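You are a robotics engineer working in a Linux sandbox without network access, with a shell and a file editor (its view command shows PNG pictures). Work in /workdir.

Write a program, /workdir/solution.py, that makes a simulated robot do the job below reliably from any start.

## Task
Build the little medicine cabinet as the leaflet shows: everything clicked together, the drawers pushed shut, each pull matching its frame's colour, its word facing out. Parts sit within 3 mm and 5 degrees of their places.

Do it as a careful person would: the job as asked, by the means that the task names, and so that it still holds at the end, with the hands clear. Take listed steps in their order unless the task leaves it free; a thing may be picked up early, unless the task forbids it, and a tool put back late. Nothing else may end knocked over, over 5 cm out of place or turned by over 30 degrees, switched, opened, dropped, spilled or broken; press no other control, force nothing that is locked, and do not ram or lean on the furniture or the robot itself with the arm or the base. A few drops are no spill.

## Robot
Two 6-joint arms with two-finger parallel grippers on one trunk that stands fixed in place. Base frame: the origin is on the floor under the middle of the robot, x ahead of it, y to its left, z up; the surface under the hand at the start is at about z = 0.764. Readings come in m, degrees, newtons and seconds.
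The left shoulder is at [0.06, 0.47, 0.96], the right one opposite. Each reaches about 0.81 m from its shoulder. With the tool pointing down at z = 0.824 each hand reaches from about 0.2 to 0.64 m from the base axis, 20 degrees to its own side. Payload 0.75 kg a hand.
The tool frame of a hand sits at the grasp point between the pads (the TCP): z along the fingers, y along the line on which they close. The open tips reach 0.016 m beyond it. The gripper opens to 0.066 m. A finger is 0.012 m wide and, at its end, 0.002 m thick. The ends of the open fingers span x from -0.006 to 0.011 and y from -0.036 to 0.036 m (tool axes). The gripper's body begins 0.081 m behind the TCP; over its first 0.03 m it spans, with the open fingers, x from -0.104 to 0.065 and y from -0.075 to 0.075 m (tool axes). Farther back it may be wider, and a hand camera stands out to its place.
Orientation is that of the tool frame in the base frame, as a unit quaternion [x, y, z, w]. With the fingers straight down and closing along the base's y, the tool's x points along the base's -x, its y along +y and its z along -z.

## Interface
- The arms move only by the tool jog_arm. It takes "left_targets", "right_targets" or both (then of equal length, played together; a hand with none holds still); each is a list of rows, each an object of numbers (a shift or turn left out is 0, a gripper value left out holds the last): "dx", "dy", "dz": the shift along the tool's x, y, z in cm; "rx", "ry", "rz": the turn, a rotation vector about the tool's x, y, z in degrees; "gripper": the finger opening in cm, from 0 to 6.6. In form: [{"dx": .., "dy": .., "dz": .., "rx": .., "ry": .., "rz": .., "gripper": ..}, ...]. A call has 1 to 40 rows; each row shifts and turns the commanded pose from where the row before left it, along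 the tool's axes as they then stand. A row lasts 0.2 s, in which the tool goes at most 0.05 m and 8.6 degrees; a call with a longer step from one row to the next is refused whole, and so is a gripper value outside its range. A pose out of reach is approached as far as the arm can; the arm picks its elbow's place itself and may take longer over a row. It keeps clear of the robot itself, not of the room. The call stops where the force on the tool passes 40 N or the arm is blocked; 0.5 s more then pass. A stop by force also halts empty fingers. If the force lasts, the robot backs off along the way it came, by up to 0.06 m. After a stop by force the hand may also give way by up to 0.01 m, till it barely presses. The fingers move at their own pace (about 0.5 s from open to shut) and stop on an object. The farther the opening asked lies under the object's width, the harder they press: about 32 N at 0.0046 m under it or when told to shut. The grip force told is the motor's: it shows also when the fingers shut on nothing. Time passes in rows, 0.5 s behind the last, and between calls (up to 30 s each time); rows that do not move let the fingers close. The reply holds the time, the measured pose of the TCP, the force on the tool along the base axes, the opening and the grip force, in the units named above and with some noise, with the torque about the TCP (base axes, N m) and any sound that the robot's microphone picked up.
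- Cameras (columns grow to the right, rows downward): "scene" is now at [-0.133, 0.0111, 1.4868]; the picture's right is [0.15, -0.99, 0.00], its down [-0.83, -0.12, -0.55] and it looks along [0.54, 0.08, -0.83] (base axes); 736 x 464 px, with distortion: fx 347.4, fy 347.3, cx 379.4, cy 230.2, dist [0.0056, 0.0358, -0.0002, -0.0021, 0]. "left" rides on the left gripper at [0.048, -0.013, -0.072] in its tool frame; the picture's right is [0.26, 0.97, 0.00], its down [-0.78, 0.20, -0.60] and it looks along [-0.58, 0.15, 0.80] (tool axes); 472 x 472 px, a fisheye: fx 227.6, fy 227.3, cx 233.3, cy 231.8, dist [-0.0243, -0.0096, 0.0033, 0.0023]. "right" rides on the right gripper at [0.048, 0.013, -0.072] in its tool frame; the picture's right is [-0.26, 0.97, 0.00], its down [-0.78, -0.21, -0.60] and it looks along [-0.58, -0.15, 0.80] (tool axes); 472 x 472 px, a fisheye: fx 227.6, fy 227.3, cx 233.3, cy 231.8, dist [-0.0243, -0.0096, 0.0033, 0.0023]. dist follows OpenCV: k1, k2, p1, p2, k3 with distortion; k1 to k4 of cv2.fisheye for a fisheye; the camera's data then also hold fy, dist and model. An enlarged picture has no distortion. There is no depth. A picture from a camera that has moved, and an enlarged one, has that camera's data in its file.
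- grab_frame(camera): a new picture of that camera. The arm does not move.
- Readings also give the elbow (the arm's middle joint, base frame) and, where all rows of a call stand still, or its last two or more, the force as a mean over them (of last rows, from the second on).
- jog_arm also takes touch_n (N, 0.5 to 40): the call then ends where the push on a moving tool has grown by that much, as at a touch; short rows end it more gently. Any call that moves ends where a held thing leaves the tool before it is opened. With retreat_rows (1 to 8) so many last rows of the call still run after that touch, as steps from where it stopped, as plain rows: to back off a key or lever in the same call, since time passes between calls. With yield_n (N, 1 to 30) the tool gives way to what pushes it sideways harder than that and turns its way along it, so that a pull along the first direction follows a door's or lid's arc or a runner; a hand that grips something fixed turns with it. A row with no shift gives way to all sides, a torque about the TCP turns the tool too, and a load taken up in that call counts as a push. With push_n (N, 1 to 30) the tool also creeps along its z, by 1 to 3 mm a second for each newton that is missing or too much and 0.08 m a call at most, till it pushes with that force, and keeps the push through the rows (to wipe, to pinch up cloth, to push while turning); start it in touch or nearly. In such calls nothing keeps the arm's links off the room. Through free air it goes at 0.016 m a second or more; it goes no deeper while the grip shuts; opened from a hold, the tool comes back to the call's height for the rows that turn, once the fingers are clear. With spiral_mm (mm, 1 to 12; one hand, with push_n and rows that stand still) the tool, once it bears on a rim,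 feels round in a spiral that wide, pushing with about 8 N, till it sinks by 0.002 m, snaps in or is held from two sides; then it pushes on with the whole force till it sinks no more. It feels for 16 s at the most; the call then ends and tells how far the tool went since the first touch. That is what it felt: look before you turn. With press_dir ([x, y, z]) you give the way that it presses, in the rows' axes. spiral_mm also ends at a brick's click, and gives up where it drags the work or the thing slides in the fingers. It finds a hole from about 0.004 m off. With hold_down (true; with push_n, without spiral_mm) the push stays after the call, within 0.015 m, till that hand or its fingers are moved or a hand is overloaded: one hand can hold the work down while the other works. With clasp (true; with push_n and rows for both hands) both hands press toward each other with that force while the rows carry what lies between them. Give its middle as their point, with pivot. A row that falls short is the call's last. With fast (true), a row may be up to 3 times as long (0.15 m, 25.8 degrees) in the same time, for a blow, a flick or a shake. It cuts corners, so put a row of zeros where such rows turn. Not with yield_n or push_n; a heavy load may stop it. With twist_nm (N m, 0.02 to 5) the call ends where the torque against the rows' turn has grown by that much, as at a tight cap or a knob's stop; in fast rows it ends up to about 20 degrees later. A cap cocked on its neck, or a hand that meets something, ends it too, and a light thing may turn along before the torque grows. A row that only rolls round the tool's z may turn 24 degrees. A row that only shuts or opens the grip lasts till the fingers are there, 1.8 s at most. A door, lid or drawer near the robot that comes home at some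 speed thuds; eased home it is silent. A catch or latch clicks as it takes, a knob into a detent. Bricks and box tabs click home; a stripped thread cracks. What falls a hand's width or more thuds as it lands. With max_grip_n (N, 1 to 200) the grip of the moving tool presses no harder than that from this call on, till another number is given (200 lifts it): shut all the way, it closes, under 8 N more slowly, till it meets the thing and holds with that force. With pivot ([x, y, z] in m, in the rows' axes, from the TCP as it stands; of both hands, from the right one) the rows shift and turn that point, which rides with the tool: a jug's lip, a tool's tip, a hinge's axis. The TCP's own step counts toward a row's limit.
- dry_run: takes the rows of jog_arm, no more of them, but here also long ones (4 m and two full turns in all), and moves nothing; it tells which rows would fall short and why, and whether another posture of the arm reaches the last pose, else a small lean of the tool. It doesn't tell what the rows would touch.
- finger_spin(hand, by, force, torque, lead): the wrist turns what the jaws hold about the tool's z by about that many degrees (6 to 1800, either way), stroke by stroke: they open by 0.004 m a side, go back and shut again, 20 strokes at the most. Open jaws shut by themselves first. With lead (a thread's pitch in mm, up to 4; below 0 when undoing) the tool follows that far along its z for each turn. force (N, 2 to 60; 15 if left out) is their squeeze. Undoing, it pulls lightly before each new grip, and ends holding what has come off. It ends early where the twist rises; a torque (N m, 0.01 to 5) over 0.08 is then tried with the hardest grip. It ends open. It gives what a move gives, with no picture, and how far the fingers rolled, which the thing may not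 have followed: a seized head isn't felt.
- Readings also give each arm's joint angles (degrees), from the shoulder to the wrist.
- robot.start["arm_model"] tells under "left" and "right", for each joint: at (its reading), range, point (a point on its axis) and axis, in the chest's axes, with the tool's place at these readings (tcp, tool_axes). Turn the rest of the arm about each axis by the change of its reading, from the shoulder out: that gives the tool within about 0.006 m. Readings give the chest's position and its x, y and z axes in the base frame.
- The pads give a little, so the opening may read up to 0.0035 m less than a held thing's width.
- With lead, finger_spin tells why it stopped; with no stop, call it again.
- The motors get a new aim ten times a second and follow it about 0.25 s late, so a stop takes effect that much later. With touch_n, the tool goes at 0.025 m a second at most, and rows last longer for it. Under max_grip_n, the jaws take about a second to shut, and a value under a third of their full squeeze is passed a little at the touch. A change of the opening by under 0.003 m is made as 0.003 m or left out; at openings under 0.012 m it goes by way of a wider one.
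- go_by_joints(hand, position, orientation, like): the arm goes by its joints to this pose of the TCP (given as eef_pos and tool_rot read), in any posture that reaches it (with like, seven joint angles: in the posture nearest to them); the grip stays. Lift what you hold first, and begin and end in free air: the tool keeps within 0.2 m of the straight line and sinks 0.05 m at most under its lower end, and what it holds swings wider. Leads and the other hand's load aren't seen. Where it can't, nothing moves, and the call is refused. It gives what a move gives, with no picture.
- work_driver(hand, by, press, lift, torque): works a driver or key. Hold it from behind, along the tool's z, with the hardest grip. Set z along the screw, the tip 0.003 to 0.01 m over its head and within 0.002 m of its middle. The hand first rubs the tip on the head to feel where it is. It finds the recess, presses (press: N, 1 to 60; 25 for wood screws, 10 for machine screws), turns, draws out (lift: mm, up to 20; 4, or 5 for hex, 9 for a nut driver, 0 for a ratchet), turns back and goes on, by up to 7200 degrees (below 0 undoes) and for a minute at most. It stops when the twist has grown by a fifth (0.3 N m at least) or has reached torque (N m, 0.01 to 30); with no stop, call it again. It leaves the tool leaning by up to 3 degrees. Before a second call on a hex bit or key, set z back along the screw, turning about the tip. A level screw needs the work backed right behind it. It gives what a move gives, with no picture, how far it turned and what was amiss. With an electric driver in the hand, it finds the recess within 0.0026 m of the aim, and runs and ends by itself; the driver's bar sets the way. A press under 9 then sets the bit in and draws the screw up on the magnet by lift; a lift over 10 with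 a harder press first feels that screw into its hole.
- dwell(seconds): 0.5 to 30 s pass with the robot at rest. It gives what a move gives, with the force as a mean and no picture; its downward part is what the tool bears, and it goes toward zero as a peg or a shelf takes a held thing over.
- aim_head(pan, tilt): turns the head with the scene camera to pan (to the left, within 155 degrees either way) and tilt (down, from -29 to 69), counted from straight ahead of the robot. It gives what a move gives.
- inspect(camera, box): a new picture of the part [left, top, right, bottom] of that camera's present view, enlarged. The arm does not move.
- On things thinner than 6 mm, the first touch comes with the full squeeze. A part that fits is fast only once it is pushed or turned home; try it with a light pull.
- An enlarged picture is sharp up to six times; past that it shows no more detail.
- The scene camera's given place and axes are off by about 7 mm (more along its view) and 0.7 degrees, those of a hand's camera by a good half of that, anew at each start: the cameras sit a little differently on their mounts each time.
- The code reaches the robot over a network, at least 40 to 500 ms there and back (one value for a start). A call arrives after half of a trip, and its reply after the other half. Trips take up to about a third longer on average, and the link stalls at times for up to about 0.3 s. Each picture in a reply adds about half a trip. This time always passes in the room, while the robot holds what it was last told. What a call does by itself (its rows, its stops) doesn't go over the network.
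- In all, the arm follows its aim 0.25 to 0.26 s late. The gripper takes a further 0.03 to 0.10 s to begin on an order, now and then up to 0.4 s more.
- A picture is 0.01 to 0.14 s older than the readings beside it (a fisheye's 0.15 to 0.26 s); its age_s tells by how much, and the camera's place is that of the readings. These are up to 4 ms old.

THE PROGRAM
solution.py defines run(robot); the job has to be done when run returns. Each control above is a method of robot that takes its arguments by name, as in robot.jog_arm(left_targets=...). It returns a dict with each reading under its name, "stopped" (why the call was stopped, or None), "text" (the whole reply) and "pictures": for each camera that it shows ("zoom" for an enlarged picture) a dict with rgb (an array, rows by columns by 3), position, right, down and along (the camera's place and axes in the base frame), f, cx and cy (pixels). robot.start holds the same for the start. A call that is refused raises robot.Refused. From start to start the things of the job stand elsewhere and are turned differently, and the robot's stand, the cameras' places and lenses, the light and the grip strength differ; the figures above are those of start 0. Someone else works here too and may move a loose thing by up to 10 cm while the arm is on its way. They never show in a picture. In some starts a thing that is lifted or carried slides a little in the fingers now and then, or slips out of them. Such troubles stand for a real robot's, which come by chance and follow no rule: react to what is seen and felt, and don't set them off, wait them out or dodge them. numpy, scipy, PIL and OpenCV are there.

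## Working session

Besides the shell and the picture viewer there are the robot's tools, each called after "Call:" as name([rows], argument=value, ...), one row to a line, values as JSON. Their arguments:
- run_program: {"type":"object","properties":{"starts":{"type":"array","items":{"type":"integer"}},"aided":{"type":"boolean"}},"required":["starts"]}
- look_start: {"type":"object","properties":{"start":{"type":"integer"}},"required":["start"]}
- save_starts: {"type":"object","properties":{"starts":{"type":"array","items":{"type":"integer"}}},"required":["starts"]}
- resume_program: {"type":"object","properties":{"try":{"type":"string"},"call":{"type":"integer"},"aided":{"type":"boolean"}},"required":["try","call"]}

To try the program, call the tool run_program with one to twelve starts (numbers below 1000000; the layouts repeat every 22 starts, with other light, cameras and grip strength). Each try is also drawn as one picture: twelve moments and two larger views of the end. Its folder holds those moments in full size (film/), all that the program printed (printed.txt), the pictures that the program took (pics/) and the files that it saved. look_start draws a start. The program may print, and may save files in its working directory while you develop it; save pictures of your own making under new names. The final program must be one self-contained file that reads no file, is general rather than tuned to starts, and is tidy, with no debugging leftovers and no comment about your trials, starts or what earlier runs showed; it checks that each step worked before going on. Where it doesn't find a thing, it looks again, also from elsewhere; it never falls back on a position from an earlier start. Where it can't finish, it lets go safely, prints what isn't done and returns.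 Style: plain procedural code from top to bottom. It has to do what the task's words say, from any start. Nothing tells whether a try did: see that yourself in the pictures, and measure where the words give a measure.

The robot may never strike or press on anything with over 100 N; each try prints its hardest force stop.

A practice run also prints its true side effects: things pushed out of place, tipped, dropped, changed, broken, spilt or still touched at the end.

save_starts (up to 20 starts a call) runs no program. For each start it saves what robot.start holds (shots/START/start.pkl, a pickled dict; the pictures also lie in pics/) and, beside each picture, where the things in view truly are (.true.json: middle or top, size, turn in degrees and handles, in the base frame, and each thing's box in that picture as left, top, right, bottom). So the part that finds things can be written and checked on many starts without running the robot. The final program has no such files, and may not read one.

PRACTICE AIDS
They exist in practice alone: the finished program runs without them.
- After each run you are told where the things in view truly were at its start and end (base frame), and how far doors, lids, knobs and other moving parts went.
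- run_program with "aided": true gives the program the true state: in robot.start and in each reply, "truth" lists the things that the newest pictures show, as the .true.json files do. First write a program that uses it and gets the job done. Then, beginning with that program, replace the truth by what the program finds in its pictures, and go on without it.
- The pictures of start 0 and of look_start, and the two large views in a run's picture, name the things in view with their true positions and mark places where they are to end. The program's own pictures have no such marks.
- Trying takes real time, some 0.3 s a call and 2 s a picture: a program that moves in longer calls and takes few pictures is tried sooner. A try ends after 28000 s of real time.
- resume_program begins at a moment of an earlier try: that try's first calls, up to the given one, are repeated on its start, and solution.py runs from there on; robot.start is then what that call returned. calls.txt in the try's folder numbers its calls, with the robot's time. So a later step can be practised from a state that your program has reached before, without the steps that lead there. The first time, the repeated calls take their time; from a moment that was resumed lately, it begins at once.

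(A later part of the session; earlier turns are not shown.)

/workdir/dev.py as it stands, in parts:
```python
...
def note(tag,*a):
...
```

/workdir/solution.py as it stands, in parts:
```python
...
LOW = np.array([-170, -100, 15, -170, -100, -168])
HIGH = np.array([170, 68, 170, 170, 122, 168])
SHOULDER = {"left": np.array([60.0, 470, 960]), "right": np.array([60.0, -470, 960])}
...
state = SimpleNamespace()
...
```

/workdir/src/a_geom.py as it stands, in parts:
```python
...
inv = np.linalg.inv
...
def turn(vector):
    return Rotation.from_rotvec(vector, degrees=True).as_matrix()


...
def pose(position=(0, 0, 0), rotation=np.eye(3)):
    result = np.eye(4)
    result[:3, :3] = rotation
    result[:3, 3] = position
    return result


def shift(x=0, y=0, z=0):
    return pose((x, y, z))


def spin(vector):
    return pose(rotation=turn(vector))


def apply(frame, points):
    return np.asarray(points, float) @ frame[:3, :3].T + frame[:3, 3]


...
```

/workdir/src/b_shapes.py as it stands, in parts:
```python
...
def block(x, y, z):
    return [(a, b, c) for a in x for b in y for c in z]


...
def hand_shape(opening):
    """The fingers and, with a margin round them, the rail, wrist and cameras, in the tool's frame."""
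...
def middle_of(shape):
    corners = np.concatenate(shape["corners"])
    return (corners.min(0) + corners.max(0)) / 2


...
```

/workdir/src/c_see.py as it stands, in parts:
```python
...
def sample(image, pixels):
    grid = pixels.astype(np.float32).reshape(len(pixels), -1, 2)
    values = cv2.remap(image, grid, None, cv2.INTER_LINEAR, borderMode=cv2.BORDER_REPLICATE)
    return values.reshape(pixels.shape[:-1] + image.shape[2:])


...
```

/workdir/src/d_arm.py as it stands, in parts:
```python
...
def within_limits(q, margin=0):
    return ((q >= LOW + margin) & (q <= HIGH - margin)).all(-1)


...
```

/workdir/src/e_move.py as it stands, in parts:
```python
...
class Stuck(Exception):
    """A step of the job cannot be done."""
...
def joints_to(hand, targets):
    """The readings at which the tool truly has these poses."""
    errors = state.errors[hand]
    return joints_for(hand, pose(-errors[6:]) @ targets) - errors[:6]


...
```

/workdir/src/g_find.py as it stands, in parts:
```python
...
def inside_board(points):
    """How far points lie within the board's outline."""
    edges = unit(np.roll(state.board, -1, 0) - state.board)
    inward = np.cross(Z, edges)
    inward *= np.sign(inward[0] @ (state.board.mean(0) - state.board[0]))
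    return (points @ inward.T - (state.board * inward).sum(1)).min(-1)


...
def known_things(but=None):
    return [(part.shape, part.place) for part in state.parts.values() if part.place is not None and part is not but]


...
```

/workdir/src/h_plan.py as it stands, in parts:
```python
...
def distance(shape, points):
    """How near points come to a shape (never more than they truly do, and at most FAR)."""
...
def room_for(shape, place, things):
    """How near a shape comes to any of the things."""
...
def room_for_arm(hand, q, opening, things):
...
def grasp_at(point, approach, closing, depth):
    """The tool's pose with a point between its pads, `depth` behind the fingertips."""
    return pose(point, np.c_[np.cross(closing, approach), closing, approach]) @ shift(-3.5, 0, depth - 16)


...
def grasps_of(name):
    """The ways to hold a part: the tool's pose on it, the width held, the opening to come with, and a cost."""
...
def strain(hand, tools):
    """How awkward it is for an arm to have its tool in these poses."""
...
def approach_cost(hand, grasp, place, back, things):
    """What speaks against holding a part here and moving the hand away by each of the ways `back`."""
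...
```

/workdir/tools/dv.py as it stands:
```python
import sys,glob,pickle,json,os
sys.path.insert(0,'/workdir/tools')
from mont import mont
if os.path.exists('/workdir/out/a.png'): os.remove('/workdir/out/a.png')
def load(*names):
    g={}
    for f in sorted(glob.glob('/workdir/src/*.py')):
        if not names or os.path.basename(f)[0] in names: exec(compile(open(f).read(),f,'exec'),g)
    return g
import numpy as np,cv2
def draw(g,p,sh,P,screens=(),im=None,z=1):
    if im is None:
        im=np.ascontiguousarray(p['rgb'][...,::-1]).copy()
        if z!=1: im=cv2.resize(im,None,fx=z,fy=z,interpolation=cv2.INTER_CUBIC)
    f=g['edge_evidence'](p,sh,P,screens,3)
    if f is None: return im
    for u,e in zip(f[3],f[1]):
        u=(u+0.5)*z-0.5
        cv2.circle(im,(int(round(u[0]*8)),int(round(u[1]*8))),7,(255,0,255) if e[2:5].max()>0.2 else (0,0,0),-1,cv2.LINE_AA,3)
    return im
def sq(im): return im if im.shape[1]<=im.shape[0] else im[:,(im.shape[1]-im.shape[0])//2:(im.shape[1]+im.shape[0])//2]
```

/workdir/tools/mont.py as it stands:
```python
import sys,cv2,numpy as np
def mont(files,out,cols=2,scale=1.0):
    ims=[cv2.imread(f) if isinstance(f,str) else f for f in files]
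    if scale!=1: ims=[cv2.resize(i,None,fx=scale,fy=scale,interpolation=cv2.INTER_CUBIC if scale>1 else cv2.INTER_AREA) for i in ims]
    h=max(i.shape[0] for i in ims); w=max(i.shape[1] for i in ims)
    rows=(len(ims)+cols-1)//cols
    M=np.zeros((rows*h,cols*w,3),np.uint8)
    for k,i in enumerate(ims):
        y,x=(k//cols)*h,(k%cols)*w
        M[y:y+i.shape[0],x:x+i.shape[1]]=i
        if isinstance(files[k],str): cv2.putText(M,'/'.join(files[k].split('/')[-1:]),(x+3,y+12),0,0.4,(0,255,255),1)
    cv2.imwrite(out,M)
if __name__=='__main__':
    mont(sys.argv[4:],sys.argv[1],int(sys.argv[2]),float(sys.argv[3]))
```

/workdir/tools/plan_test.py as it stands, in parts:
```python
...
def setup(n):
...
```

```bash
cd /workdir; cat src/h_plan.py dev.py mk.sh tools/plan_test.py tools/survey_test.py
```

```text
# ---------------------------------------------------------------- keeping clear

FAR = 30.0
PARKED = np.array([0, -25, 112, 0, 93, 0.0])


def distance(shape, points):
    """How near points come to a shape (never more than they truly do, and at most FAR)."""
    if "planes" not in shape:
        shape["planes"] = np.concatenate(shape["solids"])
        shape["starts"] = np.cumsum([0] + [len(planes) for planes in shape["solids"][:-1]])
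        shape["bounds"] = around(shape, UPRIGHT, FAR)[[0, -1]]
    points = points[((points > shape["bounds"][0]) & (points < shape["bounds"][1])).all(1)]
    if len(points) == 0:
        return FAR
    heights = points @ shape["planes"][:, :3].T + shape["planes"][:, 3]
    return min(FAR, np.maximum.reduceat(heights, shape["starts"], axis=1).min())


def room_for(shape, place, things):
    """How near a shape comes to any of the things."""
    room = FAR
    for other, other_place in things:
        relative = inv(other_place) @ place
        room = min(room, distance(other, apply(relative, shape["edges"][:, :3])),
                   distance(shape, apply(inv(relative), other["edges"][:, :3])))
    return room


def room_over_board(points):
    """Tall things may stand beside and behind the board: how near points come to that space."""
    funnel = inside_board(points) + 22 + 0.35 * (points[:, 2] - BOARD)
    return np.maximum(funnel, state.board[:, 0].mean() - points[:, 0]).min()


def room_for_arm(hand, q, opening, things):
    place, shape = true_tool(hand, q), hand_shape(opening)
    elbow, wrist, _ = arm_points(hand, q)
    forearm = np.linspace(wrist, elbow, 12)
    room = min(room_for(shape, place, things), room_over_board(apply(place, np.concatenate(shape["corners"]))),
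               apply(place, np.concatenate(shape["corners"][2:]))[:, 2].min() - BOARD)
    for other, other_place in things:
        low, high = around(other, UPRIGHT, 0)[[0, -1]]
        points = apply(inv(other_place), forearm)
        room = min(room, norm(points - np.clip(points, low, high), axis=1).min() - 42)
    return room


def room_on_way(hand, q):
    """Free room round the arm and what it carries."""
    load, place, opening = state.held[hand], true_tool(hand, q), round(state.gap[hand])
    things = known_things(load)
    room = min(room_for_arm(hand, q, opening, things), place[2, 3] + 16 * place[2, 2] - BOARD)
    if load is not None:
        place = place @ inv(load.grip)
        corners = around(load.shape, place, 0)
        room = min(room, room_for(load.shape, place, things), room_over_board(corners), corners[:, 2].min() - BOARD)
    return room


def raised(hand, q, height, inward):
    place = true_tool(hand, q)
    way = height * Z + inward * unit((SHOULDER[hand] - place[:3, 3]) * (1, 1, 0))
    return np.clip(joints_to(hand, pose(way) @ place), LOW + 4, HIGH - 4)


def travel(hand, goal, opening=None):
    """Moves through free air to these joint angles, by the shortest way that keeps well clear."""
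    start = state.aim[hand]
    heights = [tool_at(hand, q)[2, 3] for q in (start, goal)]
    ways = [[goal]]
    for level in (870, 910, 960, 1010, 1060, 1110):
        ways += [[raised(hand, q, max(level - height, 0), inward) for q, height in zip((start, goal), heights)] + [goal]
                 for inward in (0, 60, 130) if level > min(heights)]
    ends = [(true_tool(hand, q)[:3, 3], room_on_way(hand, q)) for q in (start, goal)]
    best = None
    for way in ways:
        path = [start]
        for q in way:
            path += straight_path(hand, path[-1], q, 25, 6) + [q]
        cost = len(path)
        for q in path[1:-1]:
            if best is not None and cost > best[0]:
                break
            wanted = min(22, *(room + 0.25 * norm(true_tool(hand, q)[:3, 3] - end) for end, room in ends))
            cost += 0.3 * max(wanted - room_on_way(hand, q), 0) ** 2
        if best is None or cost < best[0]:
            best = cost, path
        if best[0] == len(best[1]):
            break
    note("travel", hand, len(best[1]), best[0] - len(best[1]))
    if best[0] - len(best[1]) > 400:
        raise Stuck(f"the {hand} arm finds no clear way")
    follow(hand, best[1][1:], opening)


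# ---------------------------------------------------------------- choosing grasps

def grasp_at(point, approach, closing, depth):
    """The tool's pose with a point between its pads, `depth` behind the fingertips."""
    return pose(point, np.c_[np.cross(closing, approach), closing, approach]) @ shift(-3.5, 0, depth - 16)


@cache
def grasps_of(name):
    """The ways to hold a part: the tool's pose on it, the width held, the opening to come with, and a cost."""
    part = state.parts[name]
    slight, wide, full = range(-30, 31, 10), range(-50, 51, 10), range(0, 360, 15)
    if part.kind == "frame":
        holds = [((0, y, -8), Y, -Z, slight, 14, 4, 24, 0) for y in (-54, 54)] + [((56, 0, -8), X, -Z, slight, 14, 4, 24, 0.3)]
    elif part.kind == "top":
        holds = [((0, 53.85 * side, 10), Y, -Z, slight, 5, 4.3, 22, 0) for side in (-1, 1)]
        holds += [((55.85 * side, 0, 10), X, -Z, slight, 5, 4.3, 22, 0) for side in (-1, 1)]
    elif part.kind == "drawer":
        holds = [((x, y, 28), Y, -Z, wide, 10, 2.8, 20, 0) for x in (40, 50) for y in (-49.6, 49.6)]
        holds += [((x, 0, z), X, -Z, slight, 10, 3, 20, 0.3) for x, z in ((108.8, 25), (-1.6, 33))]
    elif part.kind == "handle":
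        holds = [((0, 0, 35.6), X, -Z, wide, 8, 15, 34, 0)]
    else:
        holds = [((0, 0, 10.6), Y, -Z, full, 4, 42, 54, 0), ((0, 0, 10.6), X, -Z, full, 4, 16, 28, 0.5),
                 ((0, 0, 10.6), Z, X, full, 4, 21, 33, 0.5)]
    grasps = [SimpleNamespace(pose=grasp_at(point, turn(angle * axis) @ approach, side * axis, depth),
                              width=width, opening=opening, cost=cost)
              for point, axis, approach, angles, depth, width, opening, cost in holds for angle in angles for side in (-1, 1)]
    return [grasp for grasp in grasps if room_for(hand_shape(grasp.opening), grasp.pose, [(part.shape, UPRIGHT)]) > 1.5]


def strain(hand, tools):
    """How awkward it is for an arm to have its tool in these poses."""
    q = joints_to(hand, tools)
    tight = np.maximum((15, 15, 25, 25, 22, 25) - np.minimum(q - LOW, HIGH - q), 0) / 20
    cost = (tight ** 2).sum(-1) + (q[..., 3] / 130) ** 2 + (q[..., 5] / 260) ** 2 + 1.5 * (1 + tools[..., 2, 2])
    body = np.concatenate(hand_shape(40)["corners"][4:])
    lowest = (tools[..., 2, :3] @ body.T).min(-1) + tools[..., 2, 3]
    return np.where(within_limits(q, 5) & (lowest > BOARD + 4), cost, np.inf)


def approach_cost(hand, grasp, place, back, things):
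    """What speaks against holding a part here and moving the hand away by each of the ways `back`."""
    q = joints_to(hand, np.array([pose(way) @ place @ grasp.pose for way in [0 * Z] + back]))
    if not within_limits(q, 1).all():
        return np.inf
    room = min(room_for_arm(hand, angles, grasp.opening, things) for angles in q)
    return np.inf if room < 2.5 else 0.1 * max(12 - room, 0)


def free_spots(part):
    low, high = state.board.min(0), state.board.max(0)
    size = norm(np.ptp(around(part.shape, UPRIGHT, 0), axis=0)[:2])
    points = np.array(block(np.arange(low[0], high[0], 50), np.arange(low[1], high[1], 50), [BOARD]))
    middle = middle_of(part.shape)
    return [pose(point) @ spin(yaw * Z) @ pose(apply(rest, middle) * (-1, -1, 0)) @ rest
            for point in points[inside_board(points) > size / 2 + 15]
            for yaw in range(0, 360, 30) for rest in RESTS[part.kind][:2]]


def plan(part, goals, way_out):
    """The first move that brings a part to one of the goals, setting it down on the way if the grip has to change.

    way_out: the way by which a part would leave a goal. Returns the hand, the grasp, where to
    put the part, and whether that is a goal.
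    """
    things, grasps = known_things(part), grasps_of(part.name)
    holds = [(hand, grasp) for hand in SHOULDER for grasp in grasps]
    checked = set()
    for moves in (1, 2, 3):
        if moves < 3:
            places = np.array([part.place] + goals + (free_spots(part) if moves > 1 else []))
            tools = places[:, None] @ np.array([grasp.pose for grasp in grasps])
            cost = np.hstack([strain(hand, tools) for hand in SHOULDER]) + [grasp.cost for _, grasp in holds]
            is_goal = (np.arange(len(places)) - 1) // len(goals) == 0
            checked.clear()
        for _ in range(1500):
            value, choices = np.where(is_goal, 0.0, np.inf), []
            for _ in range(moves):
                onward = cost + value[:, None]
                total = cost + onward.min(0)
                choices.append((total.argmin(1), onward.argmin(0)))
                start_value, value = total[0].min(), np.where(is_goal, np.inf, total.min(1))
            if start_value == np.inf:
                break
            route, here = [], 0
            for hold_from, place_for in choices[::-1]:
                hold = hold_from[here]
                route += [(here, hold), (place_for[hold], hold)]
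                here = place_for[hold]
            fresh = [stop for stop in route if stop not in checked]
            if not fresh:
                note("plan", part.name, moves, start_value, [(holds[h][0], np.int32((places[p] @ holds[h][1].pose)[:3, 3]).tolist(), np.int32(joints_to(holds[h][0], places[p] @ holds[h][1].pose)).tolist()) for p, h in route[:2]])
                return *holds[route[0][1]], places[route[1][0]], moves == 1
            for index, hold in fresh:
                checked.add((index, hold))
                (hand, grasp), place = holds[hold], places[index]
                if index > len(goals) and room_for(part.shape, place, things) < 15:
                    cost[index] = np.inf
                else:
                    back = [-30 * (place @ grasp.pose)[:3, 2], way_out if is_goal[index] else 35 * Z]
                    cost[index, hold] += approach_cost(hand, grasp, place, back, things)
    raise Stuck(f"no way found to take the {part.name} to its place")


import pickle as _pk,time as _time
np.set_printoptions(precision=2,suppress=True,linewidth=170)
LOG=[];MOVES=[];VERB=True
def extra(r=None):
    r=r or state.reply
    return ' | '.join(l for l in r['text'].split('\n') if not l.startswith(('time_s','left_','right_','chest','head pan','left joints allow','right joints allow')))
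def tr(name): return [t for t in state.reply.get('truth') or [] if name in t['name']]
def tpose(t):
    c=np.array(t['centre'])*1000;n=t['name'];R=turn([0,0,t['yaw']+90])
    if 'pull' in n:
        return pose(c,R)@(spin([0,-90,0]) if t['tilt']>45 else np.eye(4))@shift(0,0,-10.5)
    off={'frame':(0,0,28 if 'blue' in n else 27.5),'top':(0,0,-5.5),'drawer':(-43.5,0,-21),'handle':(0,0,-21)}[n.split()[-1]]
    return pose(c,R)@pose(off)
class Counter:
    def __init__(s,robot,n=0): s.r=robot;s.n=n;s.start=robot.start;s.Refused=robot.Refused
    def __getattr__(s,k):
        f=getattr(s.r,k)
        def g(**a): s.n+=1;return f(**a)
        return g
SAVES={}
def note(tag,*a):
    if tag=='move':
        h=a[0];r=state.reply
        MOVES.append(dict(h=h,aims=np.array(a[2]),q=state.joints[h].copy(),F=state.force[h].copy(),T=np.array(r[h+'_torque']),gap=state.gap[h],held=state.held[h] is not None,n=state.robot.n,t=r.get('time_s'),x=extra()))
        if extra().strip(): print('  ! call %d'%state.robot.n,extra()[:200])
    elif tag in('look','mount'):
        cam,p,shape,place,share,gap=a[:6]
        if VERB: print('  ~%s %s #%d %.2f'%(cam,'/'.join(sorted(set(shape['colours']))),len(LOG),share),np.round(gap,1))
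        if not hasattr(note,'last') or note.last[0] is not p: note.last=(p,{k:v for k,v in p.items() if k!='maps'})
        LOG.append(dict(tag=tag,cam=cam,p=note.last[1],shape=shape,place=place,share=share,screens=a[6] if len(a)>6 else (),truth=state.reply.get('truth'),t=state.reply.get('time_s'),eye=eye(cam)))
    elif tag=='save':
        print('== %s call %d t=%.0f'%(a[0],state.robot.n,state.reply.get('time_s',0)))
        d={k:v for k,v in vars(state).items() if k not in('robot','reply','lens')};d['lens']={c:{k:(v if k!='rgb' else v.shape) for k,v in p.items() if k!='maps'} for c,p in state.lens.items()}
        SAVES[state.robot.n]=_pk.dumps((a[0],d))
    elif tag=='truth':
        for t in state.reply.get('truth') or []:
            if any(k in t['name'] for k in a): print('     true',t['name'],t.get('centre'),t.get('yaw'),t.get('tilt'))
    else: print('  .',tag,*[np.round(v,2) if isinstance(v,(np.ndarray,float)) else v for v in a])
def restore(robot,blob,n):
    import base64,zlib
    name,d=_pk.loads(zlib.decompress(base64.b64decode(blob)));vars(state).update(d);state.robot=Counter(robot,n);take_readings(robot.start)
    for p in state.lens.values(): p['rgb']=np.zeros(p['rgb'],np.uint8)
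def dend():
    _pk.dump(LOG,open('log.pkl','wb'));_pk.dump(MOVES,open('moves.pkl','wb'));_pk.dump(SAVES,open('saves.pkl','wb'));print(' '*1500)
def run(robot):
    import traceback;msg=''
    try: main(robot)
    except Exception: msg=traceback.format_exc();print(msg)
    dend();print(msg[-300:] or getattr(state,'summary',''))
#!/bin/bash
cd /workdir; cat $(ls src/*.py | grep -v z_) dev.py "$@" > solution.py; python3 -m py_compile solution.py
import sys,time;sys.path.insert(0,'tools')
from dv import *
g=load();exec(open('dev.py').read(),g);globals().update({k:v for k,v in g.items() if not k.startswith('__')})
def setup(n):
    T=json.load(open(f'shots/{n}/pics/000_scene.true.json'))['things']
    class R: start=pickle.load(open(f'shots/{n}/start.pkl','rb'))
    begin(R);P=state.parts;dr=[t for t in T if t['name']=='small drawer']
    for name,p in P.items():
        ts=[t for t in T if t['name'].split()[-1]==p.kind and(p.kind in('top','handle') or t['name'].split()[0]==name.split()[0])]
        if p.kind=='drawer': ts=[dr.pop()] if dr else []
        if not ts: return False
        p.place=tpose(ts[0])
    b=P['blue frame'].place[:3,3];state.board=np.array([(b[0]-30+x,b[1]+y,773) for x,y in((-170,-380),(170,-380),(170,380),(-170,380))]);return True
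if __name__=='__main__':
  for n in map(int,sys.argv[1:]):
    if not setup(n): print(n,'incomplete');continue
    P=state.parts;B=P['blue frame'].place;print('layout',n)
    seq=[('green frame',shift(z=50),Z),('yellow frame',shift(z=100),Z),('top',shift(z=100),Z),('handle',shift(z=102.5),Z)]
    for k,(d,c) in enumerate(zip(('third','second','first'),COLOURS)): seq+=[(d+' drawer',shift(-58,0,-46.5+50*k),-X),(c+' pull',shift(-72,0,-43+50*k),Z)]
    for name,seat,out in seq:
        p=P[name];goals=[B@seat@(shift(x=-68) if p.kind=='drawer' else UPRIGHT)]+([B@seat@spin(180*Z)] if name in('top','handle') else [])
        t=time.time()
        try:
          for i in range(4):
            h,gr,pl,done=plan(p,goals,out*(60 if p.kind=='drawer' else 35));p.place=pl
            if done: break
        except Stuck as e: print('FAIL',e)
        p.place=B@seat
        if time.time()-t>5: print('  time %.0f'%(time.time()-t))
import sys,time;sys.path.insert(0,'tools')
from dv import *
g=load();exec(open('dev.py').read(),g);globals().update({k:v for k,v in g.items() if not k.startswith('__')})
for n in (9,11):
    L=pickle.load(open(f'runs/012_start{n}/log.pkl','rb'))
    state.reply={};state.lens={'scene':L[0]['p']};state.head=camera_pose(L[0]['p']);state.head_doubt=(8,1);state.parts=make_parts()
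    def ph(c,pts):
        if np.ptp(pts,axis=0).max()>400: return L[1]['p']
        return min((r['p'] for r in L[2:]),key=lambda p:norm(project(p,pts.mean(0))-(368,230))/p['f'])
    g['photograph']=ph;g['VERB']=False
    t=time.time();search(list(state.parts.values()));level_head();print(time.time()-t,state.board[:,:2].round().tolist())
    T=[t for t in L[0]['truth'] if t['name'].split()[-1] in('frame','top','drawer','handle','pull')]
    for p in state.parts.values():
        if p.place is None: print(p.name,None);continue
        t=min(T,key=lambda t:norm((tpose(t)-p.place)[:3,3]));print(p.name,t['name'],(p.place-tpose(t))[:3,3],turn_vector(p.place@inv(tpose(t))))
```

View /workdir/start0/pics/000_scene.png

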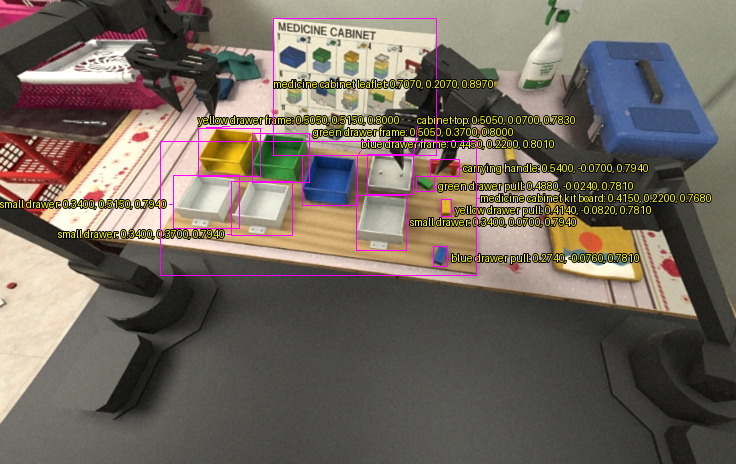

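```bash
cd /workdir; time python3 tools/plan_test.py 4 0 2>&1 | cut -c1-220
```

```text
layout 4
  . plan green frame 1 0.11 [('left', [508, 216, 821], [-29, 41, 73, 0, 65, -29]), ('left', [448, 66, 873], [-46, 48, 49, 0, 81, -46])]
  . plan yellow frame 1 0.02 [('left', [508, 469, 821], [0, 29, 94, 0, 55, 0]), ('left', [448, 174, 923], [-37, 28, 74, 0, 76, -37])]
FAIL no way found to take the top to its place
  . plan handle 2 1.43 [('right', [540, -166, 816], [32, 53, 50, 0, 75, -57]), ('right', [393, -156, 816], [43, 31, 92, 0, 56, -76])]
  . plan handle 1 1.3 [('left', [393, -157, 816], [-62, 62, 42, 2, 35, -4]), ('left', [445, 122, 975], [-29, 19, 88, -41, 57, 79])]
  . plan third drawer 1 2.91 [('left', [330, 365, 804], [-31, 4, 152, 102, 15, 49]), ('left', [352, 70, 813], [-64, 33, 96, 40, 43, 87])]
FAIL no way found to take the blue pull to its place
  . plan second drawer 1 0.44 [('left', [337, 220, 807], [-50, 16, 125, 32, 28, -77]), ('left', [360, 70, 867], [-59, 28, 88, 21, 53, -71])]
FAIL no way found to take the green pull to its place
  . plan first drawer 1 0.11 [('left', [252, -56, 807], [-68, 45, 69, -3, 56, 21]), ('left', [361, 70, 917], [-56, 27, 78, 8, 68, -59])]
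FAIL no way found to take the yellow pull to its place
layout 0
  . plan green frame 1 0.09 [('left', [508, 316, 821], [-18, 33, 87, 0, 59, -18]), ('left', [448, 166, 873], [-38, 32, 77, 0, 69, -38])]
  . plan yellow frame 1 0.01 [('left', [508, 569, 821], [12, 31, 91, 0, 57, 12]), ('left', [448, 274, 923], [-26, 18, 91, 0, 70, -26])]
  . plan top 1 0.38 [('left', [449, 66, 798], [-46, 53, 55, 0, 71, 43]), ('left', [389, 216, 950], [-37, 13, 93, 0, 72, 52])]
  . plan handle 2 0.58 [('right', [540, -69, 817], [34, 59, 41, 17, 68, -60]), ('right', [345, -59, 817], [50, 31, 95, 20, 39, -54])]
  . plan handle 1 0.14 [('left', [345, -62, 817], [-60, 55, 47, -5, 68, 31]), ('left', [445, 217, 975], [-29, 17, 83, -9, 74, 62])]
  . plan third drawer 1 2.97 [('left', [330, 564, 804], [29, 4, 153, -107, 14, -46]), ('left', [352, 269, 813], [-46, 11, 136, 65, 23, 74])]
FAIL no way found to take the blue pull to its place
  . plan second drawer 1 0.72 [('left', [337, 320, 807], [-35, 7, 140, 37, 19, -69]), ('left', [360, 170, 867], [-52, 15, 110, 23, 43, -67])]
FAIL no way found to take the green pull to its place
  . plan first drawer 1 0.14 [('left', [338, 119, 807], [-55, 28, 100, 11, 45, -62]), ('left', [361, 269, 917], [-36, 2, 116, 7, 53, -40])]
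FAIL no way found to take the yellow pull to its place
real	0m14.666s
user	0m13.865s
sys	0m0.881s
```

```bash
cd /workdir; cat tools/dv.py tools/show.py; ls runs; cat > /tmp/lay.py <<'E'
import json,numpy as np
for n in range(20):
    T=json.load(open(f'/workdir/shots/{n}/pics/000_scene.true.json'))['things']
    s=''
    for t in T:
        k=t['name']
        if any(w in k for w in('blue drawer frame','top','handle','pull')) or (k=='small drawer' and t['centre'][1]<0.2):
            s+=' %s(%d,%d,%d)'%(k.split()[0][0]+k.split()[-1][0],t['centre'][0]*1000,t['centre'][1]*1000,t['yaw']+90)
    print(n,s)
E
python3 /tmp/lay.py
```

```text
import sys,glob,pickle,json,os
sys.path.insert(0,'/workdir/tools')
from mont import mont
if os.path.exists('/workdir/out/a.png'): os.remove('/workdir/out/a.png')
def load(*names):
    g={}
    for f in sorted(glob.glob('/workdir/src/*.py')):
        if not names or os.path.basename(f)[0] in names: exec(compile(open(f).read(),f,'exec'),g)
    return g
import numpy as np,cv2
def draw(g,p,sh,P,screens=(),im=None,z=1):
    if im is None:
        im=np.ascontiguousarray(p['rgb'][...,::-1]).copy()
        if z!=1: im=cv2.resize(im,None,fx=z,fy=z,interpolation=cv2.INTER_CUBIC)
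    f=g['edge_evidence'](p,sh,P,screens,3)
    if f is None: return im
    for u,e in zip(f[3],f[1]):
        u=(u+0.5)*z-0.5
        cv2.circle(im,(int(round(u[0]*8)),int(round(u[1]*8))),7,(255,0,255) if e[2:5].max()>0.2 else (0,0,0),-1,cv2.LINE_AA,3)
    return im
def sq(im): return im if im.shape[1]<=im.shape[0] else im[:,(im.shape[1]-im.shape[0])//2:(im.shape[1]+im.shape[0])//2]
import sys;sys.path.insert(0,'tools')
from dv import *
g=load()
run=glob.glob(f'runs/{sys.argv[1]}_*')[0] if '/' not in sys.argv[1] else sys.argv[1];L=pickle.load(open(run+'/log.pkl','rb'))
ims=[]
for a in sys.argv[4:]:
    raw=a.endswith('r');i=int(a.rstrip('r'));r=L[i]
    im=np.ascontiguousarray(r['p']['rgb'][...,::-1]) if raw or r.get('shape') is None else draw(g,r['p'],r['shape'],r['place'],r['screens'])
    im=im.copy()
    if len(sys.argv)>6: im=np.ascontiguousarray(sq(im))
    cv2.putText(im,f"#{i} {r['tag']}",(3,14),0,0.55,(0,255,255),1);ims.append(im)
mont(ims,'out/a.png',int(sys.argv[2]),float(sys.argv[3]))
002_start1
003_start0
005_start0
006_start0
007_start0
008_start3
009_start1
010_start3
011_start3
012_start0
012_start1
012_start10
012_start11
012_start2
012_start3
012_start4
012_start5
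012_start6
012_start7
012_start8
012_start9
013_start10
0  bf(445,220,0) sd(340,70,0) ct(505,70,0) ch(540,-70,0) bp(274,-76,255) gp(488,-24,147) yp(414,-82,96)
1  bf(443,213,0) sd(338,63,0) ct(503,63,0) ch(538,-77,0) bp(373,-124,224) gp(373,-23,61) yp(278,-112,171)
2  bf(445,220,0) sd(334,60,97) ct(496,61,-53) ch(540,-70,0) bp(404,-117,248) gp(472,-91,151) yp(262,-90,-12)
3  bf(445,220,0) sd(340,70,0) ct(505,70,0) ch(540,-70,0) bp(419,-43,42) gp(487,-108,36) yp(283,-94,198)
4  bf(445,120,0) sd(302,-56,-88) ct(505,-30,0) ch(540,-170,0) bp(393,-79,226) gp(445,-128,166) yp(306,-183,-18)
5  bf(445,220,0) sd(291,44,266) ct(505,70,0) ch(540,-70,0) bp(411,62,91) gp(410,20,86) yp(404,-71,206)
6  bf(439,227,0) sd(282,52,-82) ct(439,79,267) ch(533,-63,0) bp(323,-132,115) gp(397,-74,-63) yp(491,-80,29)
7  bf(443,222,0) sd(307,60,153) ct(503,72,0) ch(538,-68,0) bp(374,-103,-33) gp(413,-51,247) yp(326,-120,-6)
8  bf(445,120,0) sd(340,-30,0) ct(507,-39,104) ch(540,-170,0) bp(423,-205,75) gp(321,-137,224) yp(342,-193,-76)
9  bf(445,220,0) sd(324,57,70) ct(505,70,0) ch(540,-70,0) bp(369,-66,0) gp(420,-126,139) yp(309,-131,-74)
10  bf(445,120,0) sd(340,-30,0) ct(505,-30,0) ch(540,-170,0) bp(345,-141,-57) gp(471,-190,-57) yp(304,-192,76)
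11  bf(445,220,0) sd(334,50,-42) ct(505,70,0) ch(540,-70,0) bp(408,-119,5) gp(483,-133,57) yp(313,-138,175)
12  bf(445,220,0) sd(329,38,266) ct(505,70,0) ch(540,-70,0) bp(428,-25,86) gp(421,-70,128) yp(310,-111,67)
13  bf(437,217,0) sd(332,67,0) ct(497,67,0) ch(532,-73,0) bp(267,-33,52) gp(413,-115,230) yp(349,-96,167)
14  bf(445,120,0) sd(340,-30,0) ct(505,-30,0) ch(540,-170,0) bp(267,-125,152) gp(491,-138,-33) yp(503,-201,-1)
15  bf(445,120,0) sd(340,-30,0) ct(504,-53,4) ch(540,-170,0) bp(395,-138,209) gp(490,-168,113) yp(371,-224,230)
16  bf(445,220,0) sd(357,75,-4) ct(505,70,0) ch(540,-70,0) bp(277,-58,-67) gp(502,-57,24) yp(358,-88,192)
17  bf(445,220,0) sd(340,70,0) ct(505,70,0) ch(540,-70,0) bp(464,-54,213) gp(445,-120,112) yp(306,-32,142)
18  bf(442,224,0) sd(333,50,213) ct(502,73,0) ch(536,-67,0) bp(435,-126,259) gp(375,-131,-27) yp(306,-93,-49)
19  bf(445,220,0) sd(340,70,0) ct(505,70,0) ch(540,-70,0) bp(388,-129,166) gp(261,-112,165) yp(283,-29,92)
```

```bash
cd /workdir; cat > /tmp/d1.py <<'E'
exec(open('tools/plan_test.py').read().split("if __name__")[0])
setup(0);P=state.parts;B=P['blue frame'].place
for n,s in (('green frame',shift(z=50)),('yellow frame',shift(z=100)),('top',shift(z=100)),('handle',shift(z=102.5)),('third drawer',shift(-58,0,-46.5))): P[n].place=B@s
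p=P['blue pull'];th=known_things(p);G=grasps_of(p.name);print(len(G))
def show(place,out):
  for h in SHOULDER:
    o=[]
    for i,gr in enumerate(G):
        c=strain(h,(place@gr.pose)[None])[0]
        if c<np.inf:
            a=approach_cost(h,gr,place,[-30*(place@gr.pose)[:3,2],out],th)
            o.append('%d:%s%.0f/%.1f'%(i,'' ,c,a))
    print(h,o)
for i,gr in enumerate(G[:48:2]): print(2*i,gr.pose[:3,2].round(1),end=';')
print();show(p.place,35*Z);show(B@shift(-72,0,-43),35*Z)
for yaw in (0,-60,-90,120,180): print(yaw);show(pose((330,50,773))@spin(yaw*Z),35*Z)
E
python3 /tmp/d1.py
```

```text
144
0 [ 0.  0. -1.];2 [-0.3  0.  -1. ];4 [-0.5  0.  -0.9];6 [-0.7  0.  -0.7];8 [-0.9  0.  -0.5];10 [-1.   0.  -0.3];12 [-1.  0. -0.];14 [-1.   0.   0.3];16 [-0.9  0.   0.5];18 [-0.7  0.   0.7];20 [-0.5  0.   0.9];22 [-0.3  0.   1. ];24 [-0.  0.  1.];26 [0.3 0.  1. ];28 [0.5 0.  0.9];30 [0.7 0.  0.7];32 [0.9 0.  0.5];34 [1.  0.  0.3];36 [1. 0. 0.];38 [ 1.   0.  -0.3];40 [ 0.9  0.  -0.5];42 [ 0.7  0.  -0.7];44 [ 0.5  0.  -0.9];46 [ 0.3  0.  -1. ];
left ['7:1/inf', '8:0/inf', '9:0/inf', '10:0/0.0', '11:0/0.0', '12:0/0.0', '13:0/0.0', '115:1/0.0', '116:0/0.0', '117:0/0.0', '118:0/0.0', '119:0/0.0', '120:0/0.0', '121:0/0.0']
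right ['8:0/inf', '10:0/0.0', '12:0/0.0', '14:0/0.0', '15:1/0.0', '18:3/0.0', '115:1/0.0', '116:0/0.0', '117:0/0.0', '118:0/0.0', '119:0/0.0', '120:0/0.0', '121:0/0.0', '122:0/0.0', '123:0/0.0', '124:0/0.0', '125:0/0.0', '126:1/0.4']
left ['0:0/inf', '1:0/inf', '2:1/inf', '3:0/inf', '4:1/inf', '5:0/inf', '6:1/inf', '7:0/inf', '8:2/inf', '41:3/0.7', '42:1/0.8', '43:1/0.7', '44:1/inf', '45:1/inf', '46:0/inf', '47:0/inf', '48:0/inf', '49:0/inf', '50:0/inf', '51:0/inf', '52:1/inf', '53:0/inf', '54:1/inf', '55:0/inf', '56:1/inf', '89:2/inf', '90:1/inf', '91:1/inf', '92:0/inf', '93:1/inf', '94:0/inf', '95:0/inf']
right []
0
left ['0:0/inf', '1:0/inf', '2:0/inf', '3:0/inf', '4:1/inf', '5:0/inf', '43:1/inf', '44:0/inf', '45:0/inf', '46:0/inf', '47:0/inf', '48:0/inf', '49:0/inf', '50:1/inf', '51:0/inf', '91:1/inf', '92:0/inf', '93:0/inf', '94:0/inf', '95:0/inf']
right ['0:0/inf', '1:0/inf', '43:1/inf', '44:0/inf', '45:0/inf', '46:0/inf', '47:0/inf', '48:0/inf', '49:1/inf', '50:0/inf', '51:0/inf', '52:0/inf', '53:0/inf', '54:1/inf']
-60
left ['1:0/inf', '3:0/inf', '47:0/inf', '48:0/inf', '49:0/inf', '50:0/inf', '51:0/inf', '52:0/inf', '53:0/inf', '54:1/inf', '91:1/inf', '92:0/inf', '93:0/inf', '94:0/inf', '95:0/inf']
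right ['0:0/inf', '1:0/inf', '2:0/inf', '3:0/inf', '4:0/inf', '5:0/inf', '6:1/inf', '48:0/inf', '49:0/inf', '50:0/inf', '51:0/inf', '52:0/inf', '53:0/inf', '54:1/inf']
-90
left ['0:0/inf', '1:0/inf', '2:1/inf', '3:0/inf', '43:1/inf', '44:0/inf', '45:0/inf', '46:0/inf', '47:0/inf', '48:0/inf', '49:0/inf', '50:0/inf', '51:0/inf', '52:0/inf', '53:0/inf', '54:1/inf', '92:0/inf', '93:1/inf', '94:0/inf', '95:0/inf']
right ['0:0/inf', '1:1/inf', '2:0/inf', '3:0/inf', '4:0/inf', '5:0/inf', '6:1/inf', '48:0/inf', '49:0/inf', '50:0/inf', '51:0/inf', '52:0/inf', '53:0/inf', '54:1/inf']
120
left ['0:0/inf', '2:0/inf', '46:0/inf', '48:0/inf', '49:0/inf', '50:0/inf', '51:0/inf', '52:0/inf', '53:0/inf', '54:1/inf', '91:1/inf', '92:0/inf', '93:0/inf', '94:0/inf', '95:0/inf']
right ['0:0/inf', '1:0/inf', '43:1/inf', '44:0/inf', '45:0/inf', '46:0/inf', '47:0/inf', '48:0/inf', '49:0/inf', '91:1/inf', '92:0/inf', '93:0/inf', '94:0/inf', '95:0/inf']
180
left ['0:0/inf', '1:0/inf', '2:0/inf', '3:0/inf', '4:0/inf', '5:0/inf', '6:1/inf', '44:0/inf', '45:1/inf', '46:0/inf', '47:0/inf', '48:0/inf', '49:0/inf', '50:0/inf', '51:0/inf', '52:0/inf', '53:0/inf', '54:1/inf', '94:0/inf', '95:1/inf']
right ['0:0/inf', '1:0/inf', '2:0/inf', '3:0/inf', '4:0/inf', '5:0/inf', '6:1/inf', '48:1/inf', '49:0/inf', '91:1/inf', '92:0/inf', '93:0/inf', '94:0/inf', '95:0/inf']
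```

```bash
cd /workdir; python3 - <<'E'
import re
s=open('src/h_plan.py').read()
a=s.index('def grasp_at');
s=s[:a]+'''def grasp_at(point, approach, closing, depth):
    """The tool's pose with a point between its pads, `depth` behind the fingertips."""
    return pose(point, np.c_[np.cross(closing, approach), closing, approach]) @ shift(-3.5, 0, depth - 16)


@cache
def grasps_of(name):
    """The ways to hold a part: the tool's pose on it, the width held, the opening to come with, and a cost."""
    part = state.parts[name]
    slight, wide = range(-30, 31, 15), range(-40, 41, 10)
    if part.kind == "frame":
        holds = [((0, y, -8), Y, -Z, slight, 14, 4, 24, 0) for y in (-54, 54)] + [((56, 0, -8), X, -Z, slight, 14, 4, 24, 0.3)]
    elif part.kind == "top":
        holds = [((k, 53.85 * side, 11), Y, -Z, slight, 4.5, 4.3, 22, abs(k) / 50) for side in (-1, 1) for k in (-28, 0, 28)]
        holds += [((55.85 * side, k, 11), X, -Z, slight, 4.5, 4.3, 22, abs(k) / 50) for side in (-1, 1) for k in (-28, 0, 28)]
    elif part.kind == "drawer":
        holds = [((x, y, 29), Y, -Z, wide, 10, 2.8, 20, 0) for x in (22, 32, 45) for y in (-49.6, 49.6)]
        holds += [((x, 0, z), X, -Z, slight, 10, 3, 20, 0.3) for x, z in ((108.8, 25), (-1.6, 33))]
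    elif part.kind == "handle":
        holds = [((0, 0, 35.6), X, -Z, wide, 8, 15, 34, 0)]
    else:
        holds = [((0, 0, 10.6), Y, -Z, np.add.outer(range(0, 360, 90), (0, 20, 42, 48, 70)).ravel(), 3, 42, 56, 0),
                 ((0, 0, 10.6), X, -Z, range(0, 360, 30), 4, 16, 28, 0.5),
                 ((0, 0, 10.6), Z, X, range(0, 360, 30), 4, 21, 33, 0.5)]
    grasps = [SimpleNamespace(pose=grasp_at(point, turn(angle * axis) @ approach, side * axis, depth),
                              width=width, opening=opening, cost=cost)
              for point, axis, approach, angles, depth, width, opening, cost in holds for angle in angles for side in (-1, 1)]
    return [grasp for grasp in grasps if room_for(hand_shape(grasp.opening), grasp.pose, [(part.shape, UPRIGHT)]) > 1.2]


def strain(hand, tools, opening=56):
    """How awkward it is for an arm to have its tool in these poses."""
    q = joints_to(hand, tools)
    tight = np.maximum((15, 15, 25, 25, 22, 25) - np.minimum(q - LOW, HIGH - q), 0) / 20
    cost = (tight ** 2).sum(-1) + (q[..., 3] / 130) ** 2 + (q[..., 5] / 260) ** 2 + 1.5 * (1 + tools[..., 2, 2])
    body = np.concatenate(hand_shape(opening)["corners"][4:])
    lowest = (tools[..., 2, :3] @ body.T).min(-1) + tools[..., 2, 3]
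    return np.where(within_limits(q, 5) & (lowest > BOARD + 4), cost, np.inf)


def approach_cost(hand, target, opening, back, things):
    """What speaks against having the tool in a pose and moving it away by each of the ways `back`."""
    q = joints_to(hand, np.array([pose(way) @ target for way in [0 * Z] + back]))
    if not within_limits(q, 1).all():
        return np.inf
    room = min(room_for_arm(hand, angles, opening, things) for angles in q)
    return np.inf if room < 2.5 else 0.1 * max(12 - room, 0)


def free_spots(part, things):
    """Poses in which the part can rest on the board, well clear of the other things."""
    low, high = state.board.min(0), state.board.max(0)
    taken = np.concatenate([apply(place, shape["edges"][::3, :3]) for shape, place in things])
    taken = cKDTree(taken[:, :2])
    step = 25 if part.kind in ("frame", "top", "drawer") else 40
    points = np.array(block(np.arange(low[0], high[0], step), np.arange(low[1], high[1], step), [BOARD]))
    spots = []
    for rest in RESTS[part.kind][:2]:
        for yaw in range(0, 360, 30):
            place = spin(yaw * Z) @ pose(apply(rest, middle_of(part.shape)) * (-1, -1, 0)) @ rest
            outline = points[:, None] + apply(place, part.shape["edges"][::5, :3])
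            free = (inside_board(outline).min(1) > 10) & (taken.query(outline[..., :2])[0].min(1) > 15)
            spots += [pose(point) @ place for point in points[free]]
    covered = lambda spot: any(distance(hull(shape), apply(inv(place), spot[None, :3, 3])) < 0 for shape, place in things)
    return [spot for spot in spots if not covered(spot)]


def plan(part, goals, way_out):
    """The first move that brings a part to one of the goals, setting it down on the way if the grip has to change.

    way_out: the way by which a part would leave a goal. Returns the hand, the grasp, where to
    put the part, whether that is a goal, and the cost of all moves.
    """
    things, grasps = known_things(part), grasps_of(part.name)
    holds = [(hand, grasp) for hand in SHOULDER for grasp in grasps]
    checked = set()
    for moves in (1, 2, 3):
        if moves < 3:
            places = np.array([part.place] + goals + (free_spots(part, things) if moves > 1 else []))
            tools = places[:, None] @ np.array([grasp.pose for grasp in grasps])
            cost = np.hstack([strain(hand, tools) for hand in SHOULDER]) + [grasp.cost for _, grasp in holds]
            is_goal = (np.arange(len(places)) - 1) // len(goals) == 0
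            checked.clear()
        for _ in range(1500):
            value, choices = np.where(is_goal, 0.0, np.inf), []
            for _ in range(moves):
                onward = cost + value[:, None]
                total = cost + onward.min(0)
                choices.append((total.argmin(1), onward.argmin(0)))
                start_value, value = total[0].min(), np.where(is_goal, np.inf, total.min(1))
            if start_value == np.inf:
                break
            route, here = [], 0
            for hold_from, place_for in choices[::-1]:
                hold = hold_from[here]
                route += [(here, hold), (place_for[hold], hold)]
                here = place_for[hold]
            fresh = [stop for stop in route if stop not in checked]
            if not fresh:
                note("plan", part.name, moves, start_value, len(checked), [(holds[h][0], np.int32((places[p] @ holds[h][1].pose)[:3, 3]).tolist(), np.int32(joints_to(holds[h][0], places[p] @ holds[h][1].pose)).tolist()) for p, h in route[:2]])
                return *holds[route[0][1]], places[route[1][0]], moves == 1, start_value + 5 * moves
            for index, hold in fresh:
                checked.add((index, hold))
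                hand, grasp = holds[hold]
                target = places[index] @ grasp.pose
                back = [-30 * target[:3, 2], way_out if is_goal[index] else 35 * Z]
                cost[index, hold] += approach_cost(hand, target, grasp.opening, back, things)
    raise Stuck(f"no way found to take the {part.name} to its place")
'''
s=s.replace('''def free_spots(part, things):
    """Poses in which the part can rest on the board, well clear of the other things."""
    low, high = state.board.min(0), state.board.max(0)
    taken = np.concatenate([apply(place, shape["edges"][::3, :3]) for shape, place in things])
    taken = cKDTree(taken[:, :2])
''','''def free_spots(part, things):
    """Poses in which the part can rest on the board, well clear of the other things."""
    low, high = state.board.min(0), state.board.max(0)
    free = np.ones((1200, 1200), np.uint8)
    for shape, place in things:
        corners = apply(place, np.concatenate(shape["corners"]))[:, 1::-1] + (400, 0)
        cv2.fillConvexPoly(free, cv2.convexHull(np.int32(corners)), 0)
    free = cv2.distanceTransform(free, cv2.DIST_L2, 5)
''').replace('''            free = (inside_board(outline).min(1) > 10) & (taken.query(outline[..., :2])[0].min(1) > 15)
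            spots += [pose(point) @ place for point in points[free]]
    covered = lambda spot: any(distance(hull(shape), apply(inv(place), spot[None, :3, 3])) < 0 for shape, place in things)
    return [spot for spot in spots if not covered(spot)]
''','''            room = np.minimum(inside_board(outline) + 5, sample(free, outline[..., 1::-1] + (400, 0))).min(1)
            spots += [pose(point) @ place for point in points[room > 15]]
    return spots
''')
open('src/h_plan.py','w').write(s)
t=open('tools/plan_test.py').read().replace("h,gr,pl,done=plan","h,gr,pl,done,_=plan").replace("shift(x=-68)","shift(x=-58)").replace("('third','second','first')","ORDER").replace("    seq=[","    ORDER=[n.split()[0] for n in sorted([n for n in P if 'drawer' in n],key=lambda n:P[n].place[1,3])]\n    seq=[")
open('tools/plan_test.py','w').write(t)
E
time python3 tools/plan_test.py 4 0 2>&1 | cut -c1-220
```

```text
layout 4
  . plan green frame 1 0.11 4 [('left', [508, 216, 821], [-29, 41, 73, 0, 65, -29]), ('left', [448, 66, 873], [-46, 48, 49, 0, 81, -46])]
  . plan yellow frame 1 0.02 2 [('left', [508, 469, 821], [0, 29, 94, 0, 55, 0]), ('left', [448, 174, 923], [-37, 28, 74, 0, 76, -37])]
  . plan top 1 2.09 34 [('right', [449, -60, 800], [38, 42, 80, 35, 42, -75]), ('right', [389, 89, 951], [54, 48, 38, 18, 68, -38])]
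  . plan handle 2 0.18 4 [('right', [540, -166, 816], [32, 53, 50, 0, 75, -57]), ('right', [286, 63, 816], [66, 57, 43, 0, 79, 6])]
  . plan handle 1 0.08 2 [('left', [283, 56, 816], [-61, 33, 88, 0, 57, 58]), ('left', [445, 116, 975], [-42, 35, 53, 0, 90, 47])]
  . plan first drawer 1 1.37 100 [('right', [251, -40, 805], [70, 55, 54, -10, 97, -20]), ('right', [354, 70, 814], [70, 57, 47, -30, 66, -99])]
  . plan blue pull 3 3.56 289 [('right', [395, -76, 794], [49, 44, 73, 0, 62, 3]), ('right', [288, -100, 794], [58, 30, 99, 0, 49, 58])]
  . plan blue pull 2 3.47 60 [('right', [292, -100, 792], [44, 54, 68, 31, 95, -143]), ('right', [296, -60, 790], [47, 56, 59, 29, 93, 41])]
  . plan blue pull 1 2.09 22 [('left', [273, -60, 790], [-81, 53, 66, 48, 62, 74]), ('left', [361, 120, 803], [-64, 30, 111, 69, 40, 59])]
  time 5
  . plan second drawer 1 0.44 52 [('left', [329, 220, 808], [-51, 15, 126, 33, 29, -79]), ('left', [362, 70, 868], [-59, 28, 88, 21, 54, -70])]
  . plan green pull 3 2.56 161 [('right', [448, -128, 794], [41, 44, 73, 0, 62, 55]), ('right', [288, -100, 794], [58, 30, 99, 0, 49, 58])]
  . plan green pull 2 2.47 31 [('right', [292, -100, 792], [44, 54, 68, 31, 95, -143]), ('right', [334, -65, 790], [40, 49, 74, 40, 76, 53])]
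  . plan green pull 1 1.05 6 [('left', [323, -59, 797], [-67, 48, 66, 15, 49, -46]), ('left', [371, 120, 860], [-55, 23, 99, 22, 47, -69])]
  . plan third drawer 1 0.03 6 [('left', [322, 464, 808], [-1, 5, 139, 0, 35, -1]), ('left', [354, 169, 917], [-45, 16, 95, 0, 67, -45])]
  . plan yellow pull 2 2.57 28 [('right', [298, -180, 792], [73, 30, 120, -65, 54, 143]), ('right', [334, -65, 790], [40, 49, 74, 40, 76, 53])]
  . plan yellow pull 1 0.97 6 [('left', [323, -59, 797], [-67, 48, 66, 15, 49, -46]), ('left', [371, 120, 910], [-55, 19, 95, 20, 55, -65])]
layout 0
  . plan green frame 1 0.09 4 [('left', [508, 316, 821], [-18, 33, 87, 0, 59, -18]), ('left', [448, 166, 873], [-38, 32, 77, 0, 69, -38])]
  . plan yellow frame 1 0.01 2 [('left', [508, 569, 821], [12, 31, 91, 0, 57, 12]), ('left', [448, 274, 923], [-26, 18, 91, 0, 70, -26])]
  . plan top 1 0.38 13 [('left', [449, 66, 800], [-46, 53, 55, 0, 71, 43]), ('left', [389, 216, 951], [-37, 13, 93, 0, 73, 52])]
  . plan handle 2 0.52 4 [('right', [540, -69, 817], [34, 59, 41, 17, 68, -60]), ('right', [325, -39, 817], [53, 31, 94, 18, 38, -49])]
  . plan handle 1 0.09 2 [('left', [325, -43, 816], [-62, 56, 44, 0, 78, 27]), ('left', [445, 216, 975], [-33, 21, 77, 0, 81, 56])]
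  . plan first drawer 1 1.53 182 [('left', [322, 20, 805], [-70, 39, 86, 38, 49, 85]), ('left', [354, 170, 814], [-56, 21, 118, 50, 32, 81])]
  . plan blue pull 2 3.78 363 [('left', [275, -68, 792], [-57, 44, 89, -75, 34, 109]), ('left', [275, -5, 790], [-79, 56, 59, 39, 82, 58])]
  . plan blue pull 1 2.19 22 [('left', [294, 5, 790], [-48, 52, 69, -43, 74, -60]), ('left', [361, 220, 803], [-56, 21, 131, 88, 33, 43])]
  time 5
  . plan second drawer 1 0.72 74 [('left', [329, 320, 808], [-36, 6, 141, 37, 19, -71]), ('left', [362, 170, 868], [-52, 15, 110, 23, 43, -67])]
  . plan green pull 3 2.96 62 [('left', [487, -23, 794], [-50, 62, 39, 7, 59, -20]), ('left', [324, 41, 794], [-58, 32, 99, -1, 28, 2])]
  . plan green pull 2 2.49 34 [('right', [328, 33, 792], [47, 50, 76, 60, 54, -110]), ('right', [334, -45, 790], [42, 52, 69, 40, 77, 56])]
  . plan green pull 1 1.05 8 [('left', [323, -39, 797], [-66, 45, 73, 16, 46, -46]), ('left', [371, 220, 860], [-45, 11, 118, 23, 37, -62])]
  . plan third drawer 1 0.02 6 [('left', [322, 564, 808], [19, 7, 135, 0, 36, 19]), ('left', [354, 269, 917], [-34, 5, 111, 0, 63, -34])]
  . plan yellow pull 3 2.4 48 [('right', [413, -78, 794], [47, 46, 69, 0, 64, -48]), ('right', [288, 41, 794], [65, 53, 55, 0, 71, 35])]
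  . plan yellow pull 2 2.35 43 [('left', [278, 36, 792], [-79, 51, 74, 45, 79, -128]), ('left', [285, 108, 790], [-65, 55, 63, 16, 100, 21])]
  . plan yellow pull 1 1.04 12 [('left', [285, 121, 797], [-51, 22, 118, -28, 26, 62]), ('left', [371, 220, 910], [-45, 6, 114, 19, 46, -57])]
real	0m26.340s
user	0m25.514s
sys	0m0.880s
```

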